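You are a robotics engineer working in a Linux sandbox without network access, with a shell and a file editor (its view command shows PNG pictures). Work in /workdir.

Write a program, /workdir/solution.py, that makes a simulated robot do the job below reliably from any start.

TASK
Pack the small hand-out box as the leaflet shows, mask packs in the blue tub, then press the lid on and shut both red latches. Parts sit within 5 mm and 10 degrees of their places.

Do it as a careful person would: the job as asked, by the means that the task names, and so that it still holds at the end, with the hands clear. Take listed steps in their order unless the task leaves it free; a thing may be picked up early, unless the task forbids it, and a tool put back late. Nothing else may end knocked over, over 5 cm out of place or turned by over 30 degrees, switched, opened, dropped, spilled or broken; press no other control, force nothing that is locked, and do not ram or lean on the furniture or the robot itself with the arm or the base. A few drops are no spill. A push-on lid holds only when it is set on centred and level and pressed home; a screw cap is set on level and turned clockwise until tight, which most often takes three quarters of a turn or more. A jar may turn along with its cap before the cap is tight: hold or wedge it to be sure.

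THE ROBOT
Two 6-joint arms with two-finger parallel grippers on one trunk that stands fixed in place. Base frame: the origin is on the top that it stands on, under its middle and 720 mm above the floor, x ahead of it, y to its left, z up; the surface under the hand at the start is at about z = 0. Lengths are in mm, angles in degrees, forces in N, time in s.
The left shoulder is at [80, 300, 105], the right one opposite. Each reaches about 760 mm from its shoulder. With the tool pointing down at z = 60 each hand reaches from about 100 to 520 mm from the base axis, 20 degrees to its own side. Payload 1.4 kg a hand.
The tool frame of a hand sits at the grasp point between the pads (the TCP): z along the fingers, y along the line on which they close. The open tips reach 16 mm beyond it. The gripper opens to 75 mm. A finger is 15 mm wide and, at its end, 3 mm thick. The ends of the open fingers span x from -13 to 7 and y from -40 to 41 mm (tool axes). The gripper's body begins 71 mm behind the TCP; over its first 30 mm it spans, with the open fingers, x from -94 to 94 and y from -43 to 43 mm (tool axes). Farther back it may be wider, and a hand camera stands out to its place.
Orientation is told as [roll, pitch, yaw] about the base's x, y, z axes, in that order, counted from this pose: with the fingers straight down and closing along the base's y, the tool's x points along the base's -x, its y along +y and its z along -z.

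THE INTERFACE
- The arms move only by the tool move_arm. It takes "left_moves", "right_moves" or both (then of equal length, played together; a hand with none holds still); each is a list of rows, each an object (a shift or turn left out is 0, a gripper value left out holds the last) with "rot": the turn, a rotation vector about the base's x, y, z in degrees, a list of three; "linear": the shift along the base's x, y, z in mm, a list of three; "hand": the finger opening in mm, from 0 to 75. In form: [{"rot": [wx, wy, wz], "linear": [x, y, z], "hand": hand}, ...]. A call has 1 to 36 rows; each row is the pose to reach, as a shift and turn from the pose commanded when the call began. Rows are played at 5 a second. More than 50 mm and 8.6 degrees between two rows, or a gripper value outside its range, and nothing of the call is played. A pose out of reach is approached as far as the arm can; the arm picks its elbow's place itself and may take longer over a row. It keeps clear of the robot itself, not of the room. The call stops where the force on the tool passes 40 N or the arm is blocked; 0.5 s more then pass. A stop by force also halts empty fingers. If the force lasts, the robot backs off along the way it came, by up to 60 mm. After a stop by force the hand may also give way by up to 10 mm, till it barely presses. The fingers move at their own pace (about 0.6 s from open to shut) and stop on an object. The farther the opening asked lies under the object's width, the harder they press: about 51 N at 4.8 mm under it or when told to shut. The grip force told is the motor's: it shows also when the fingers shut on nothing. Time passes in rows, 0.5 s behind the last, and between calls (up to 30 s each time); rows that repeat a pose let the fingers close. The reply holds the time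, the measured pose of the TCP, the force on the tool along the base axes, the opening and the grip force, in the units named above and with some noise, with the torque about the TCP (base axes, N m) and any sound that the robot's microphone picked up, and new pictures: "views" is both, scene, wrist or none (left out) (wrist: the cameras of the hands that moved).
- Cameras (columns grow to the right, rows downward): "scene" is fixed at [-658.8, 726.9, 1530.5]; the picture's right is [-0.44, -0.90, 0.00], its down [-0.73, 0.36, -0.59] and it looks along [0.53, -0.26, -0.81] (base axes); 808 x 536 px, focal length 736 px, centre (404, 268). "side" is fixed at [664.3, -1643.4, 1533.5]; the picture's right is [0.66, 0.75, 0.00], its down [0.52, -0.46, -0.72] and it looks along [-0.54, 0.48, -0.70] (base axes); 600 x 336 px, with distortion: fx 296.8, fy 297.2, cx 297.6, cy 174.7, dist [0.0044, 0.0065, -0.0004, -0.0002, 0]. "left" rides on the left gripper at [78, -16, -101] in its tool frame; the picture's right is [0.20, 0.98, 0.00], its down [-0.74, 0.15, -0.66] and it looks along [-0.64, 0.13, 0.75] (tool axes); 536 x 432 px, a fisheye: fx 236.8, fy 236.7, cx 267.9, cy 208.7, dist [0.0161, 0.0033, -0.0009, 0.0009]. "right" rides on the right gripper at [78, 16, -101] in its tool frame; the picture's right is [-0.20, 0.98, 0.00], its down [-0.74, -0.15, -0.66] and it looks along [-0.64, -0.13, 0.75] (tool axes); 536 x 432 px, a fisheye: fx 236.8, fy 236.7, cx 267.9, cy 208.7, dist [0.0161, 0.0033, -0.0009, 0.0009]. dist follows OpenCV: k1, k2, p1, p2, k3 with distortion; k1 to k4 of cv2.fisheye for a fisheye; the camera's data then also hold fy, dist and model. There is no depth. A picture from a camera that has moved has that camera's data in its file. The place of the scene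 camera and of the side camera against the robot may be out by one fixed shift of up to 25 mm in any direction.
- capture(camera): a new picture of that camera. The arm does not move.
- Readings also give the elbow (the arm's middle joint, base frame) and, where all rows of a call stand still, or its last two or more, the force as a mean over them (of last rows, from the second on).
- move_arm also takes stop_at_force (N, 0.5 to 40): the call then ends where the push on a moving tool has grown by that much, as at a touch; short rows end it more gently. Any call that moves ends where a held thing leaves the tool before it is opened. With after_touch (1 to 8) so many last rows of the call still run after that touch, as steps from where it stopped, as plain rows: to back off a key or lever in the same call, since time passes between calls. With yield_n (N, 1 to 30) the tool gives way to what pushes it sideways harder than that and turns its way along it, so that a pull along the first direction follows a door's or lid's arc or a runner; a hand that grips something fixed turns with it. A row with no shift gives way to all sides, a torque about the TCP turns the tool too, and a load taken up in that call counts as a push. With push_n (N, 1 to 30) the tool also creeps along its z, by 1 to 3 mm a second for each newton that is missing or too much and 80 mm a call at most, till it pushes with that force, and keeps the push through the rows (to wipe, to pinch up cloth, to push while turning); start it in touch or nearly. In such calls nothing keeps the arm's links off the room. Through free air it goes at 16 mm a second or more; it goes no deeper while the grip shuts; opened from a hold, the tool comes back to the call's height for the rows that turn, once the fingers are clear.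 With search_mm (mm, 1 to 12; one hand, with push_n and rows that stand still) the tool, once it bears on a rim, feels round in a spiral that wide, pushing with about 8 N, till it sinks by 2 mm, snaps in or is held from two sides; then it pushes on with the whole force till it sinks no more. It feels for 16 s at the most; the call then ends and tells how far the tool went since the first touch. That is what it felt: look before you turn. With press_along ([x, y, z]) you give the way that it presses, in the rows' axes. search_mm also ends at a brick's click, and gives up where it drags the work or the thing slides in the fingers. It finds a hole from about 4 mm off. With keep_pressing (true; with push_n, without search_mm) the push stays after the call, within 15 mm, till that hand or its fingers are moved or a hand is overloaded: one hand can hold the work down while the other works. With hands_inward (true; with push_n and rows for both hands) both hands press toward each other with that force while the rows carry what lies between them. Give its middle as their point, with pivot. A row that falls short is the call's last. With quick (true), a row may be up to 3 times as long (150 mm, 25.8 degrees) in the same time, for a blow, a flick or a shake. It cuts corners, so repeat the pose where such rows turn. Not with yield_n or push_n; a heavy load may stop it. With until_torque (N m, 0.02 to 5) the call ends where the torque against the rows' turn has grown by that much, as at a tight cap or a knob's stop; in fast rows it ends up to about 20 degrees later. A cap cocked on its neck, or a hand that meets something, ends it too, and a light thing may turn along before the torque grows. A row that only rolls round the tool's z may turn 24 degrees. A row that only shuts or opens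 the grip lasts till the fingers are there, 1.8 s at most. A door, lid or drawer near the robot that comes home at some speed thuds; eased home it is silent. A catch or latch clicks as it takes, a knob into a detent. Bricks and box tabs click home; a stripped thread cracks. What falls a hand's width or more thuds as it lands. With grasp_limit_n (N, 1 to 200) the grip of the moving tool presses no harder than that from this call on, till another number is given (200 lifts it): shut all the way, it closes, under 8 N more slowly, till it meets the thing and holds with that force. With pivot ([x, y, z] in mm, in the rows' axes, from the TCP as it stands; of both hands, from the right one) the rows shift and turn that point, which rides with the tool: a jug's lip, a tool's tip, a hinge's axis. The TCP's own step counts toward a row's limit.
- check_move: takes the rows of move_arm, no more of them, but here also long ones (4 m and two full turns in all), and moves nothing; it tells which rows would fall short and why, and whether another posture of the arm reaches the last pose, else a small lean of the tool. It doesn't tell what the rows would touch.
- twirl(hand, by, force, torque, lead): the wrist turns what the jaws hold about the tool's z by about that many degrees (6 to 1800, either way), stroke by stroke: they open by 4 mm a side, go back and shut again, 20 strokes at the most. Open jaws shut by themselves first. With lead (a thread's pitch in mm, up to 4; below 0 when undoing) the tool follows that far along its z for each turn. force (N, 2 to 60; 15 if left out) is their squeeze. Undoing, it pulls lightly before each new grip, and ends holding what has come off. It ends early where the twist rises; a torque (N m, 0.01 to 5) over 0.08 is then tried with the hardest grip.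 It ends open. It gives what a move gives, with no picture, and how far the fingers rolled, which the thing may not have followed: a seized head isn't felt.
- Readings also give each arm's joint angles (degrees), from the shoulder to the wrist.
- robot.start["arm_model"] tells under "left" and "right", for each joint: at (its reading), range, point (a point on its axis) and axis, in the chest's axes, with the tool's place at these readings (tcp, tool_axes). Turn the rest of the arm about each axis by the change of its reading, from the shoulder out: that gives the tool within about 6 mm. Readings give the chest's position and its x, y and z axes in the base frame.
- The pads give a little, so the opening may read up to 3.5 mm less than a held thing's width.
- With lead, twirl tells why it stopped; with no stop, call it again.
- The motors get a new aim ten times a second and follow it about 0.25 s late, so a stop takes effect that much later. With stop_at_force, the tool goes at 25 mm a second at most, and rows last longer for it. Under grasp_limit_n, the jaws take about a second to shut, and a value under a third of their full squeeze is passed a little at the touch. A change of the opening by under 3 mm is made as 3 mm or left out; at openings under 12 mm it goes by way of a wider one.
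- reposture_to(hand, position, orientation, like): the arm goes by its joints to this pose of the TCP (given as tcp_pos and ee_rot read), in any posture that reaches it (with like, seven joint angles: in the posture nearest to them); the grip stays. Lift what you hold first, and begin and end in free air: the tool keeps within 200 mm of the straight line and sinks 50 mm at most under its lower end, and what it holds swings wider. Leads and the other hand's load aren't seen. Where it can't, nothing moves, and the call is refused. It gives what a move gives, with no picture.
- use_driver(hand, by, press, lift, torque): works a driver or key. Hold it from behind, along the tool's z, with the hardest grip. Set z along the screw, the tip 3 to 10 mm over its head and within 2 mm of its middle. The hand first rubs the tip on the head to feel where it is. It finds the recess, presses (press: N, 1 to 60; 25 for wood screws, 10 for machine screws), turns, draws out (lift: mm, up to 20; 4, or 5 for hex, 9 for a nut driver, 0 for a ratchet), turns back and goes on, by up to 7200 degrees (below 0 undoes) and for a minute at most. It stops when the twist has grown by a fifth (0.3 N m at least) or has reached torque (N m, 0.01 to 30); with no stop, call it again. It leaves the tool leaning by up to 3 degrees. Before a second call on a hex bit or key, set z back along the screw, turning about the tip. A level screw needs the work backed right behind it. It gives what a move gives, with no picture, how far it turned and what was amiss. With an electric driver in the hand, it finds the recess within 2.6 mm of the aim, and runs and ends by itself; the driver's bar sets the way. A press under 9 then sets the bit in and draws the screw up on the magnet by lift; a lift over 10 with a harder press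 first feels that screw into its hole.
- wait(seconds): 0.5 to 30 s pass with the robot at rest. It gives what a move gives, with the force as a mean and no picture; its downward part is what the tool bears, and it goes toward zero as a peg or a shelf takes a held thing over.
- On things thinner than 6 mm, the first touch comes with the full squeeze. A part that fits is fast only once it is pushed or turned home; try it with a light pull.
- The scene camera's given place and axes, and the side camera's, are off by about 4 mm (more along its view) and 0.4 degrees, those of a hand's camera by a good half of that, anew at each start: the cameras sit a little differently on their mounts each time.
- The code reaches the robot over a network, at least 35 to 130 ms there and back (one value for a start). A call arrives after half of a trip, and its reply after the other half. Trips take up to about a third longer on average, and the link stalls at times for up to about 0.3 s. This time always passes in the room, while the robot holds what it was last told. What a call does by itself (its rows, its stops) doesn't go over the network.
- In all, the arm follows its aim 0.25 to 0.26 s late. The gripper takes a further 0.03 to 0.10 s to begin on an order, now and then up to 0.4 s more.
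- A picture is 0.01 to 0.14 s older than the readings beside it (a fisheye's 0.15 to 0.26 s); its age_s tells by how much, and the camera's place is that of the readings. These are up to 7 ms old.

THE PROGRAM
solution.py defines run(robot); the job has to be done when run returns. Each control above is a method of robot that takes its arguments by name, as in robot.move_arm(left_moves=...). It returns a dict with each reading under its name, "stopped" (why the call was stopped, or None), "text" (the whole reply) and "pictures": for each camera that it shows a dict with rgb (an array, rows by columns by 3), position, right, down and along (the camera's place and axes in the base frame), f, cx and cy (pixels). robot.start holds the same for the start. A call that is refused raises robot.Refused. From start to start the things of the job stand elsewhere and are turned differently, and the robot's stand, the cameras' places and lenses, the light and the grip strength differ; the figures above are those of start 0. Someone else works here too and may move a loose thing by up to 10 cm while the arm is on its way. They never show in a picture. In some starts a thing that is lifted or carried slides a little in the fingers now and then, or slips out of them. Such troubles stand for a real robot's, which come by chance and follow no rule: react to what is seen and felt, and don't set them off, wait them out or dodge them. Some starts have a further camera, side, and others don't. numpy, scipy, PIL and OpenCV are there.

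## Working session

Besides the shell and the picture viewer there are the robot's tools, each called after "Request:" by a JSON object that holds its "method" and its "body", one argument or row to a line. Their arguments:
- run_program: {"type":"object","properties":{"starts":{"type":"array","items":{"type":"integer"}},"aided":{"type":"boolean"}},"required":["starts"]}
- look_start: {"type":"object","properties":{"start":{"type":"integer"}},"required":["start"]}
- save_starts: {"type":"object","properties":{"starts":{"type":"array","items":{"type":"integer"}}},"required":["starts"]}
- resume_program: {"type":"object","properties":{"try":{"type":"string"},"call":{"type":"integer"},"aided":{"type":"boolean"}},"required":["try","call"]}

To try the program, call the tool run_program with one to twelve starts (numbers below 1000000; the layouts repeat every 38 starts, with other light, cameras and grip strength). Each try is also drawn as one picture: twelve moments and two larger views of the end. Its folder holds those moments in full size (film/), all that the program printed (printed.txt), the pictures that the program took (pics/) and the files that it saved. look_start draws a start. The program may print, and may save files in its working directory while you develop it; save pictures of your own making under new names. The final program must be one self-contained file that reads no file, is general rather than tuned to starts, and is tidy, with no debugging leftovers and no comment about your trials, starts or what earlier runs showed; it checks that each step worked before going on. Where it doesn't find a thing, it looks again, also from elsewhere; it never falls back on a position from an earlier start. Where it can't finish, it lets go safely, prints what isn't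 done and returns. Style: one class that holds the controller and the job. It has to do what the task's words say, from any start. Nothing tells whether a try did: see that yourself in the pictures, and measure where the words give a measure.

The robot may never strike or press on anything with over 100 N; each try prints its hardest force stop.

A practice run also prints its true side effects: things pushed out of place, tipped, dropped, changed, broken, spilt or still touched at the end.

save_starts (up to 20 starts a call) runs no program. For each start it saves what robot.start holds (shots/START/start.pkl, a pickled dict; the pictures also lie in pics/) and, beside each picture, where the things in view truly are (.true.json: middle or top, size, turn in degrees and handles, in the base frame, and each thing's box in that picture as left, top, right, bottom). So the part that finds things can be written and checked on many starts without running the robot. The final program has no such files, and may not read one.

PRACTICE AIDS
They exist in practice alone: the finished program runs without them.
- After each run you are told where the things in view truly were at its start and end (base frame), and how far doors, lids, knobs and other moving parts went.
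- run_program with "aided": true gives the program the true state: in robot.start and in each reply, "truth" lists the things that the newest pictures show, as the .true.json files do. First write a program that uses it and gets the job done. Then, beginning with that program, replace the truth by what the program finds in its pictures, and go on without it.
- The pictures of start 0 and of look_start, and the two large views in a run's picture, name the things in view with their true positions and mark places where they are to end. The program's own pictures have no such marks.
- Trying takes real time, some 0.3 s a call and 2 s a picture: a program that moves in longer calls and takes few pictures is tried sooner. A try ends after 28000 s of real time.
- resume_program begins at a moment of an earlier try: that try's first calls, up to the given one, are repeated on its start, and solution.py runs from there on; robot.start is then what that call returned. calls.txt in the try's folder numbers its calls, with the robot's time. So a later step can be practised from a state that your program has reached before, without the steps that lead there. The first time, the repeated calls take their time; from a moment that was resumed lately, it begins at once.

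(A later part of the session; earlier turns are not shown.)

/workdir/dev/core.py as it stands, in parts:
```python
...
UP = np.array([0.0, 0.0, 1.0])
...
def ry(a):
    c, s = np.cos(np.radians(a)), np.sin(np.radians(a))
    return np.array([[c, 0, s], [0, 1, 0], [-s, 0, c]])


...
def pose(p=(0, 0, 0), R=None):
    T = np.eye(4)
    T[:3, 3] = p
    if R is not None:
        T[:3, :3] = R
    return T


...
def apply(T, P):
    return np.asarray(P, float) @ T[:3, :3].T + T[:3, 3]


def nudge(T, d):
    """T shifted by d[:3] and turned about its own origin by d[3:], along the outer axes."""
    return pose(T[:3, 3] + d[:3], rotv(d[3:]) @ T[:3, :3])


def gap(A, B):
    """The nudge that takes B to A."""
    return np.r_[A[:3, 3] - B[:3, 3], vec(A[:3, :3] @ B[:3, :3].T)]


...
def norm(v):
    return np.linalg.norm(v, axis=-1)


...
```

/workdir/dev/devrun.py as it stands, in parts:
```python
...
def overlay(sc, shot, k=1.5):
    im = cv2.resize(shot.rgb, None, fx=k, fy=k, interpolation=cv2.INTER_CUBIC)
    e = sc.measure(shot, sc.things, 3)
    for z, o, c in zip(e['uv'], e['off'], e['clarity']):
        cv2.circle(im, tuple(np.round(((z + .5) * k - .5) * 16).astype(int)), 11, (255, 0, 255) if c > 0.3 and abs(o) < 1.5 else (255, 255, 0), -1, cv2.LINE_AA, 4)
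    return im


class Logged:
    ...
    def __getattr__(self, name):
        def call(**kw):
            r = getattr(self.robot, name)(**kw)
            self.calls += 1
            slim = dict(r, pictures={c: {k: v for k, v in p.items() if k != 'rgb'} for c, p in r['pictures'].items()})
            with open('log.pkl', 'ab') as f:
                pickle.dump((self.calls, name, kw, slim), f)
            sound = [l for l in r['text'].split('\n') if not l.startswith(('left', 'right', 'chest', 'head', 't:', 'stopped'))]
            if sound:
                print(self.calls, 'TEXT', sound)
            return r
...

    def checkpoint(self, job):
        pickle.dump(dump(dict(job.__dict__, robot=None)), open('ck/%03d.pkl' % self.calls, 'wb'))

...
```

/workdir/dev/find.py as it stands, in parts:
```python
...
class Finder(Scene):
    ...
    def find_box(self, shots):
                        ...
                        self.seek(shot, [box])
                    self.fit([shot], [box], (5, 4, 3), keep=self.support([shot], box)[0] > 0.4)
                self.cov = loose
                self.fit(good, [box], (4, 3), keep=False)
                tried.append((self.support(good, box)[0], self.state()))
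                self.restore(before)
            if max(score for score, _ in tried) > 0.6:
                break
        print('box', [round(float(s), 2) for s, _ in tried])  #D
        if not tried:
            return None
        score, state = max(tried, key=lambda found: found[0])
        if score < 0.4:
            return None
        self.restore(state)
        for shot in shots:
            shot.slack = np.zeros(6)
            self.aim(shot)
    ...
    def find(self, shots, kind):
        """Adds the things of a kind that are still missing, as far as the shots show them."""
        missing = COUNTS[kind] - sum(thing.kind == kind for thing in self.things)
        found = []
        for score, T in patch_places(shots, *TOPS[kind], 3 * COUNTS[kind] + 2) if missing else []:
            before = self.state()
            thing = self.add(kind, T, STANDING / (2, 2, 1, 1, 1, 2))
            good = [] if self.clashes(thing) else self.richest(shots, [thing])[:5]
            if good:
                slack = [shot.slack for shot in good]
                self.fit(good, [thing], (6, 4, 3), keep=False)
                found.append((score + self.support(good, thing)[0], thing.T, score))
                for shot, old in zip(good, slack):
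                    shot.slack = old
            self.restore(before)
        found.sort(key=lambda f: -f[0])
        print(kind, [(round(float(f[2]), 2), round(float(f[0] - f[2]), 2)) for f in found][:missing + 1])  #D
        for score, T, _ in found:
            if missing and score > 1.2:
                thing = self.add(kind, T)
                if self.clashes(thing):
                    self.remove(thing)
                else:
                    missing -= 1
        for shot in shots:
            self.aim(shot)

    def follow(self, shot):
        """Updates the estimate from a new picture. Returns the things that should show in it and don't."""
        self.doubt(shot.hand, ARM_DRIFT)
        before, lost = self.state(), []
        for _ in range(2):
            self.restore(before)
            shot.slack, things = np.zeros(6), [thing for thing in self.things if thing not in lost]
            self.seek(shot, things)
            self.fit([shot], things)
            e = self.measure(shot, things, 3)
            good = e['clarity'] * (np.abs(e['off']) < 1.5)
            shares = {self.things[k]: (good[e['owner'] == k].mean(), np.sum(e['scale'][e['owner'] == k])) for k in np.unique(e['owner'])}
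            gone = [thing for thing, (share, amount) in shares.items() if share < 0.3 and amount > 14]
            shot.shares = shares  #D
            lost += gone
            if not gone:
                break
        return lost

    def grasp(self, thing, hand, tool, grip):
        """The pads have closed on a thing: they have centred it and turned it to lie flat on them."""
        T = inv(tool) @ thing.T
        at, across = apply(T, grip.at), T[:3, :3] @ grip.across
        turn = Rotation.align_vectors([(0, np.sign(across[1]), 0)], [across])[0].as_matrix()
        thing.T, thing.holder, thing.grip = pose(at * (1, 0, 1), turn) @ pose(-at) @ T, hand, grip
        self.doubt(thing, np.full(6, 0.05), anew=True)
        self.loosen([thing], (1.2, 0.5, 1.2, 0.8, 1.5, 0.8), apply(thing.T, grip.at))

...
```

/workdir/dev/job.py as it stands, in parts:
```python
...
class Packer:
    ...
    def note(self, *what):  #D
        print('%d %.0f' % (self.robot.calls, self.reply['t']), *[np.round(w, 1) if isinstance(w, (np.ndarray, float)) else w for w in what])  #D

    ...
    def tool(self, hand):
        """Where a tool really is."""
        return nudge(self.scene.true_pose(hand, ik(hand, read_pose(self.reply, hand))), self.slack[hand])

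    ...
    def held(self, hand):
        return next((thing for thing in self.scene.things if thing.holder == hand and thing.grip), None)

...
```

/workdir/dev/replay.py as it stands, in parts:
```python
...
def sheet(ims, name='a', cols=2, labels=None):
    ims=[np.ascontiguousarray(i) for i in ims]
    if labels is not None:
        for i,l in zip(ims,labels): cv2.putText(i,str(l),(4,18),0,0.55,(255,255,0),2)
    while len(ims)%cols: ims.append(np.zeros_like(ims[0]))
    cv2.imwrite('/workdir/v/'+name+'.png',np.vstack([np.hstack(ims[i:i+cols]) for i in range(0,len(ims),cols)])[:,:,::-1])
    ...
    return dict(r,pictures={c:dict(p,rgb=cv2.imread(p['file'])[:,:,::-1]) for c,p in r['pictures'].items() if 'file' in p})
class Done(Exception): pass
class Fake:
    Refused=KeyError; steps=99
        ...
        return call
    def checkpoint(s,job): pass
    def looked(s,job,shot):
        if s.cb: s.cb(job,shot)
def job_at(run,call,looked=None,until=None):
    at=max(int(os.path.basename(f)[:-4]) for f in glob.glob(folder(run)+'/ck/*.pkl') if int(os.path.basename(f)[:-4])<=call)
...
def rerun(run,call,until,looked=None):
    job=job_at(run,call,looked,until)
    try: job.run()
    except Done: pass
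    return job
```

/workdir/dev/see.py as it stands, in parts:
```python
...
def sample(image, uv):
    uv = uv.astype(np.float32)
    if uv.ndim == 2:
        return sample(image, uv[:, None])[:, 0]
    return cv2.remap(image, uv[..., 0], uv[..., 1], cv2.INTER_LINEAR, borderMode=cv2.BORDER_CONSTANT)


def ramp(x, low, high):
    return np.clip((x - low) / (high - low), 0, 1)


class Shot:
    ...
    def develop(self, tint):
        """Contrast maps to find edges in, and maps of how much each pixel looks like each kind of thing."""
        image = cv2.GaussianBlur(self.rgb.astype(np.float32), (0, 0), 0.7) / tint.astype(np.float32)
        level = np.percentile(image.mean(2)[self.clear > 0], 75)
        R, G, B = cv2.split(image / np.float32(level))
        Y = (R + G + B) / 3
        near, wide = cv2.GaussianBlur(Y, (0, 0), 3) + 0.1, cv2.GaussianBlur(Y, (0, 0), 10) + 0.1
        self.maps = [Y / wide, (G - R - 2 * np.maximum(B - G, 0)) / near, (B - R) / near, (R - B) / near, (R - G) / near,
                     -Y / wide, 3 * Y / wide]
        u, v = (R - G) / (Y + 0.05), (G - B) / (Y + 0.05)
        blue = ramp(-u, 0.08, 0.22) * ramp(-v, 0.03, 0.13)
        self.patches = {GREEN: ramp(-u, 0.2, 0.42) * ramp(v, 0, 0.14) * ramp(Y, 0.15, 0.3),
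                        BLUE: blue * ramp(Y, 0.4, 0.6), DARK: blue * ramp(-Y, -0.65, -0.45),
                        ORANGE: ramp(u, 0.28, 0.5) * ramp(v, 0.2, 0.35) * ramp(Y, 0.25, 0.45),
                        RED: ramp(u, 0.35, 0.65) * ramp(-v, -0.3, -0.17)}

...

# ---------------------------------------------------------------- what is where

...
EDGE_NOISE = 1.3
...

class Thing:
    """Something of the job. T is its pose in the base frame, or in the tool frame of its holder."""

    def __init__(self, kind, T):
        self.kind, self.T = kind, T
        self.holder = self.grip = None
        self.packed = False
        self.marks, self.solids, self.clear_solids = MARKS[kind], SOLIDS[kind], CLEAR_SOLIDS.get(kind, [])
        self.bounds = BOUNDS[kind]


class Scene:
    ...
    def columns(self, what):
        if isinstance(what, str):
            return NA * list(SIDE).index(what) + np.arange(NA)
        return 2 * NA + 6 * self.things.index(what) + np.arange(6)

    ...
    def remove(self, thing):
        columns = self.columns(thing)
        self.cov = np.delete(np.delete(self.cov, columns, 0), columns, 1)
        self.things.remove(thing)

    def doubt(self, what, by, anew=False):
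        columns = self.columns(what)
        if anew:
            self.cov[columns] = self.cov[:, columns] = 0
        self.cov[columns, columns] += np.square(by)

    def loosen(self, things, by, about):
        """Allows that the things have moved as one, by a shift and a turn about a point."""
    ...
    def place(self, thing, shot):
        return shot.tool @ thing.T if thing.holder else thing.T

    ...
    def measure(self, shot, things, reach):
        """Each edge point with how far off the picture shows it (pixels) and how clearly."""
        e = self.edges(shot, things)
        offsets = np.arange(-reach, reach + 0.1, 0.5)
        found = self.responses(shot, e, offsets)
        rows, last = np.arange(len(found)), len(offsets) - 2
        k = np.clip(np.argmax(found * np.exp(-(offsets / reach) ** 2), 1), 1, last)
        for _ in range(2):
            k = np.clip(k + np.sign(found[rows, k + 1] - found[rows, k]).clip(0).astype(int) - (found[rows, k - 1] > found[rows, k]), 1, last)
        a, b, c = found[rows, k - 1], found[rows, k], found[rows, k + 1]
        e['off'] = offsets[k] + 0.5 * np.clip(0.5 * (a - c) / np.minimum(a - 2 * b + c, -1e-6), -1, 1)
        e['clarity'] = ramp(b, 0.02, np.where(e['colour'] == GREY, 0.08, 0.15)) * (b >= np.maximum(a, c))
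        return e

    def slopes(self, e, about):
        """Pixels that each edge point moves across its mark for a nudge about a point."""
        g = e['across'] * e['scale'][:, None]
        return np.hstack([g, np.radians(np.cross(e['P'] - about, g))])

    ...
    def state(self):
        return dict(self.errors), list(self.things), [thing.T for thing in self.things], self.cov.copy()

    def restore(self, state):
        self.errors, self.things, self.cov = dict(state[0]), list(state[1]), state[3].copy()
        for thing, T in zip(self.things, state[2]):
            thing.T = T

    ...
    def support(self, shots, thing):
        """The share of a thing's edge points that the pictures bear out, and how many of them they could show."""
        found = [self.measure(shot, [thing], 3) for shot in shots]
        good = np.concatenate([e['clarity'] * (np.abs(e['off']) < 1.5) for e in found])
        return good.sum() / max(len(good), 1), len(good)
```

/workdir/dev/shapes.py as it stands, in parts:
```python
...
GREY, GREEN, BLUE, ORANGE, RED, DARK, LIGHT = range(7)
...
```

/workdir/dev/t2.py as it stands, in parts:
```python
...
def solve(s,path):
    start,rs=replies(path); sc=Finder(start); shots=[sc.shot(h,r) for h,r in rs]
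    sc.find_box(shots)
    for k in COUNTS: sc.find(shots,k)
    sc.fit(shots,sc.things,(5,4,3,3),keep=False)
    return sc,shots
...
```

View /workdir/v/a.png

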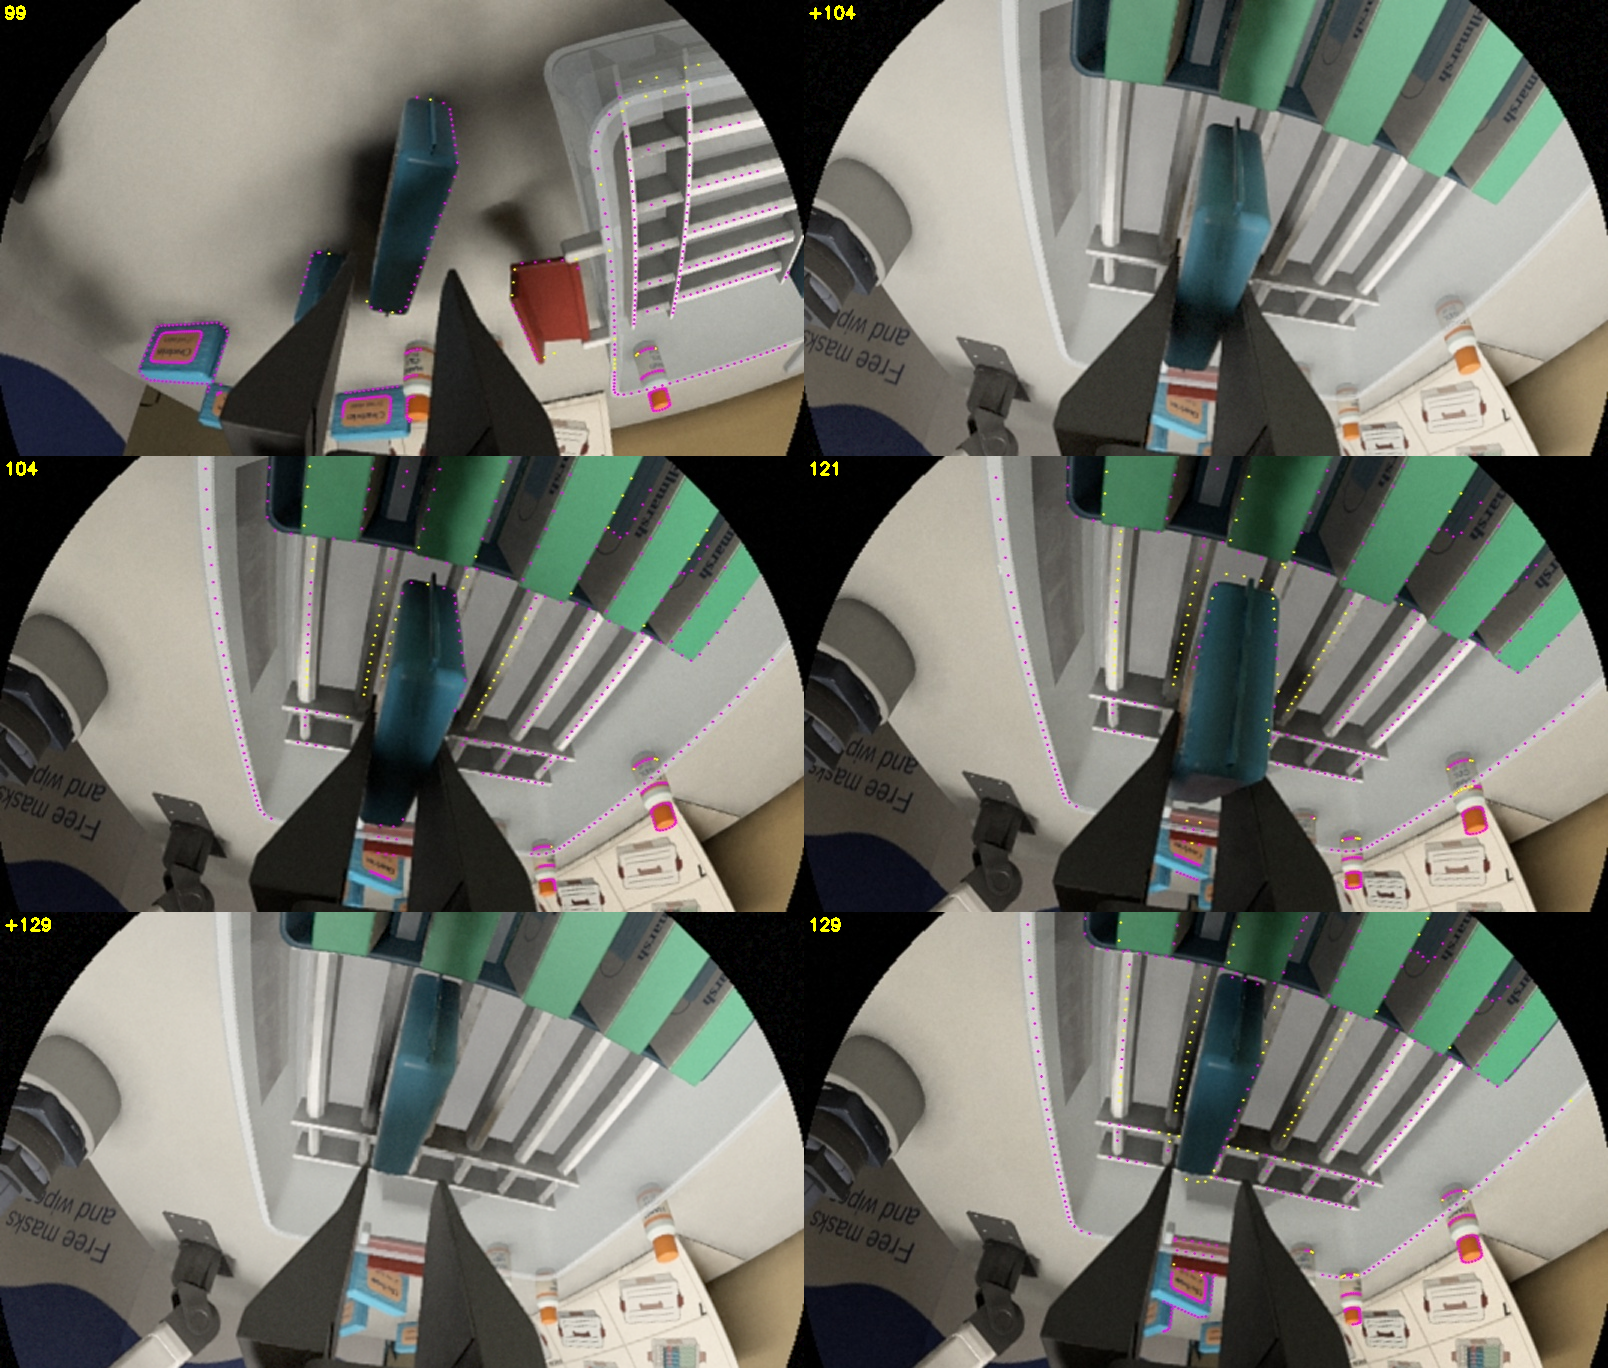

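```bash
cd /workdir/dev; python3 - <<'E'
s=open('see.py').read()
a=s.index("        u, v = (R - G) / (Y + 0.05)"); b=s.index("# ---------------------------------------------------------------- what is where")
s=s[:a]+'''        self.tones = np.dstack([R, G, B]) / near[..., None]
        u, v = (R - G) / (Y + 0.05), (G - B) / (Y + 0.05)
        blue = ramp(-u, 0.08, 0.22) * ramp(-v, 0.03, 0.13)
        self.hues = {GREEN: ramp(-u, 0.15, 0.35) * ramp(v, 0, 0.12), BLUE: blue, DARK: blue,
                     ORANGE: ramp(u, 0.25, 0.45) * ramp(v, 0.17, 0.32), RED: ramp(u, 0.35, 0.65) * ramp(-v, -0.3, -0.17)}
        lights = {GREEN: ramp(Y, 0.15, 0.3), BLUE: ramp(Y, 0.4, 0.6), DARK: ramp(-Y, -0.65, -0.45), ORANGE: ramp(Y, 0.25, 0.45), RED: 1}
        self.patches = {colour: self.hues[colour] * light for colour, light in lights.items()}

    def contrast(self, colour, uv, n, half, offsets):
        """How much each offset along n looks like the end of a patch of that colour or, with a half width, like a bright strip."""
        def at(o):
            return uv[:, None] + n[:, None] * o[..., None]

        def fall(image, o):
            return sample(image, at(o - 0.8)) - sample(image, at(o + 0.8))

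        offsets, image = np.broadcast_to(offsets, (len(uv), len(offsets))), self.maps[colour]
        if half.max() > 0:
            half = np.maximum(half, 1.2)[:, None]
            return np.sqrt(np.maximum(fall(image, offsets + half), 0) * np.maximum(-fall(image, offsets - half), 0))
        found = np.maximum(fall(image, offsets), 0)
        if colour in self.hues and colour != DARK:
            found += 0.35 * norm(fall(self.tones, offsets)) * sample(self.hues[colour], at(offsets - 2.2))
        return found


'''+s[b:]
s=s.replace("""        e['clarity'] = ramp(b, 0.02, np.where(e['colour'] == GREY, 0.08, 0.15)) * (b >= np.maximum(a, c))
""","""        e['clarity'] = ramp(b, 0.025, np.where(e['colour'] == GREY, 0.08, 0.16)) * (b >= np.maximum(a, c))
        e['good'] = e['clarity'] * ramp(np.abs(e['off']) / np.maximum(e['scale'], 1.2), 1.6, 0.8)
""")
s=s.replace("good = np.concatenate([e['clarity'] * (np.abs(e['off']) < 1.5) for e in found])","good = np.concatenate([e['good'] for e in found])")
s+='''
    def snap(self, shots, thing, axes, reaches=(8, 5, 3, 3)):
        """Draws one thing alone toward the pictures. The columns of axes are the nudges that it may take, each as large
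        as is likely. Returns how much the pictures speak for the pose that it comes to."""
        moved = np.zeros(axes.shape[1])
        for reach in reaches:
            H, pull, evidence = np.eye(len(moved)), -moved, 0
            for shot in shots:
                e = self.measure(shot, [thing], reach)
                J = self.slopes(e, self.place(thing, shot)[:3, 3])
                J = (J.reshape(-1, 3) @ (shot.tool[:3, :3] if thing.holder else np.eye(3))).reshape(-1, 6) @ axes
                weight = e['clarity'] / (1 + (e['off'] / (0.45 * reach)) ** 2) ** 2 / EDGE_NOISE ** 2
                H, pull = H + J.T @ (J * weight[:, None]), pull + J.T @ (weight * e['off'])
                evidence += np.sum((e['good'] - 0.45) * np.minimum(e['scale'], 1.5))
            step = np.linalg.solve(H, pull)
            moved, thing.T = moved + step, nudge(thing.T, axes @ step)
        return evidence - 0.5 * moved @ moved
'''
s=s.replace('''            columns = self.columns(thing)
            A[columns] = np.eye(6)
            A[columns[:3], 3:] = np.radians(np.cross(np.eye(3), thing.T[:3, 3] - about)).T
''','''            A[self.columns(thing)] = pivoted(thing.T, about)
''')
s=s.replace('''class Thing:
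''','''def pivoted(T, about):
    """The nudges of T for shifts and for turns about a point, as columns."""
    A = np.eye(6)
    A[:3, 3:] = np.radians(np.cross(np.eye(3), T[:3, 3] - about)).T
    return A


class Thing:
''')
open('see.py','w').write(s)
s=open('find.py').read()
s=s.replace("""            good = e['clarity'] * (np.abs(e['off']) < 1.5)
""","")
s=s.replace("(good[e['owner'] == k].mean()","(e['good'][e['owner'] == k].mean()")
s=s.replace("if share < 0.3 and amount > 14]","if share < 0.3 and amount > 14 and not thing.holder]")
s=s.replace('''    def grasp(self''','''    def slid(self, shot, thing):
        """Checks whether a held thing has slid or swung between the pads, and follows it if so."""
        start, at, tried = thing.T, apply(thing.T, thing.grip.at), []
        for swing, sink in [(0, 0)] + [(a, z) for a in range(-48, 49, 8) for z in (0, 6) if a or z]:
            thing.T = pose(at + UP * sink, ry(swing)) @ pose(-at) @ start
            evidence = self.snap([shot], thing, pivoted(thing.T, at) * (4, 0.4, 4, 0.5, 4, 0.5))
            tried.append((evidence - 4 * bool(swing or sink), thing.T))
        thing.T = max(tried, key=lambda found: found[0])[1]
        moved = gap(thing.T, start)
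        shot.tried = [(round(float(e)), round(gap(T, start)[4])) for e, T in tried]  #D
        if abs(moved[4]) < 5 and norm(moved[:3]) < 5:
            thing.T = start
            return False
        self.doubt(thing, np.full(6, 0.05), anew=True)
        self.loosen([thing], (2, 0.5, 2, 0.8, 3, 0.8), at)
        return True

    def grasp(self''')
open('find.py','w').write(s)
s=open('devrun.py').read()
s=s.replace("for z, o, c in zip(e['uv'], e['off'], e['clarity']):","for z, c in zip(e['uv'], e['good']):").replace("if c > 0.3 and abs(o) < 1.5 else","if c > 0.3 else")
s=s.replace("""                print(self.calls, 'TEXT', sound)""","""                self.write(self.calls, 'TEXT', sound)""")
s=s.replace("""    def checkpoint(self""","""    def write(self, *what):
        with open('notes.txt', 'a') as f:
            print(*what, file=f)

    def checkpoint(self""")
open('devrun.py','w').write(s)
s=open('replay.py').read()
s=s.replace("    def checkpoint(s,job): pass\n","    def checkpoint(s,job): pass\n    def write(s,*w):\n        if LOUD: print(*w)\n").replace("class Done(","LOUD=[]\nclass Done(")
open('replay.py','w').write(s)
s=open('job.py').read()
s=s.replace("        print('%d %.0f' %","        self.robot.write('%d %.0f' %")
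open('job.py','w').write(s)
s=open('find.py').read()
s=s.replace("        print('box', [round(float(s), 2) for s, _ in tried])  #D\n","")
s=s.replace("        print(kind, [(round","        self.found = (kind, [(round")
open('find.py','w').write(s)
E
cat > t6.py <<'E'
from replay import *
ims=[];labels=[]
def cb(job,shot):
    sc=job.scene; t=job.held(shot.hand)
    if t:
        st=sc.state(); t0=time.time(); r=sc.slid(shot,t); print(job.robot.calls,t.kind,r,'%.2f'%shot.shares[t][0],'%.1fs'%(time.time()-t0),shot.tried[0],sorted(shot.tried)[::-1][:5])
        if job.robot.calls in SHOW: ims.append(overlay(sc,shot)); labels.append(job.robot.calls)
        sc.restore(st)
SHOW=(104,109,115,121); rerun('009_start6',97,122,cb)
SHOW=(197,185); rerun('009_start11',190,197,cb);  rerun('009_start11',180,186,cb); SHOW=(); rerun('009_start11',42,70,cb)
sheet(ims,labels=labels)
E
python3 t6.py
```

```text
103 wipes False 0.95 0.3s (15, 0) [(15, 0), (11, -1), (11, -1), (9, 1), (6, -4)]
104 wipes False 0.84 0.3s (13, 0) [(13, 0), (7, 2), (7, -1), (7, -2), (6, 0)]Traceback (most recent call last):
  File "/workdir/dev/t6.py", line 9, in <module>
    SHOW=(104,109,115,121); rerun('009_start6',97,122,cb)
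                            ~~~~~^^^^^^^^^^^^^^^^^^^^^^^^
  File "/workdir/dev/replay.py", line 46, in rerun
    try: job.run()
         ~~~~~~~^^
  File "/workdir/dev/job.py", line 361, in run
    if not self.step():
           ~~~~~~~~~^^
  File "/workdir/dev/job.py", line 353, in step
    self.advance(kind)
    ~~~~~~~~~~~~^^^^^^
  File "/workdir/dev/job.py", line 344, in advance
    self.put(carry.hand, carry.thing, frame, place, ENTRY[kind] if final else 10)
    ~~~~~~~~^^^^^^^^^^^^^^^^^^^^^^^^^^^^^^^^^^^^^^^^^^^^^^^^^^^^^^^^^^^^^^^^^^^^^
  File "/workdir/dev/job.py", line 278, in put
    if not self.check_load(hand, thing):
           ~~~~~~~~~~~~~~~^^^^^^^^^^^^^
  File "/workdir/dev/job.py", line 258, in check_load
    lost = self.look(hand)
  File "/workdir/dev/job.py", line 133, in look
    shot = self.shot(hand)
  File "/workdir/dev/job.py", line 129, in shot
    return self.scene.shot(hand, self.reply)
           ~~~~~~~~~~~~~~~^^^^^^^^^^^^^^^^^^
  File "/workdir/dev/see.py", line 237, in shot
    shot = Shot(hand, reply)
  File "/workdir/dev/see.py", line 43, in __init__
    pic = reply['pictures'][hand]
          ~~~~~~~~~~~~~~~~~^^^^^^
KeyError: 'left'
```

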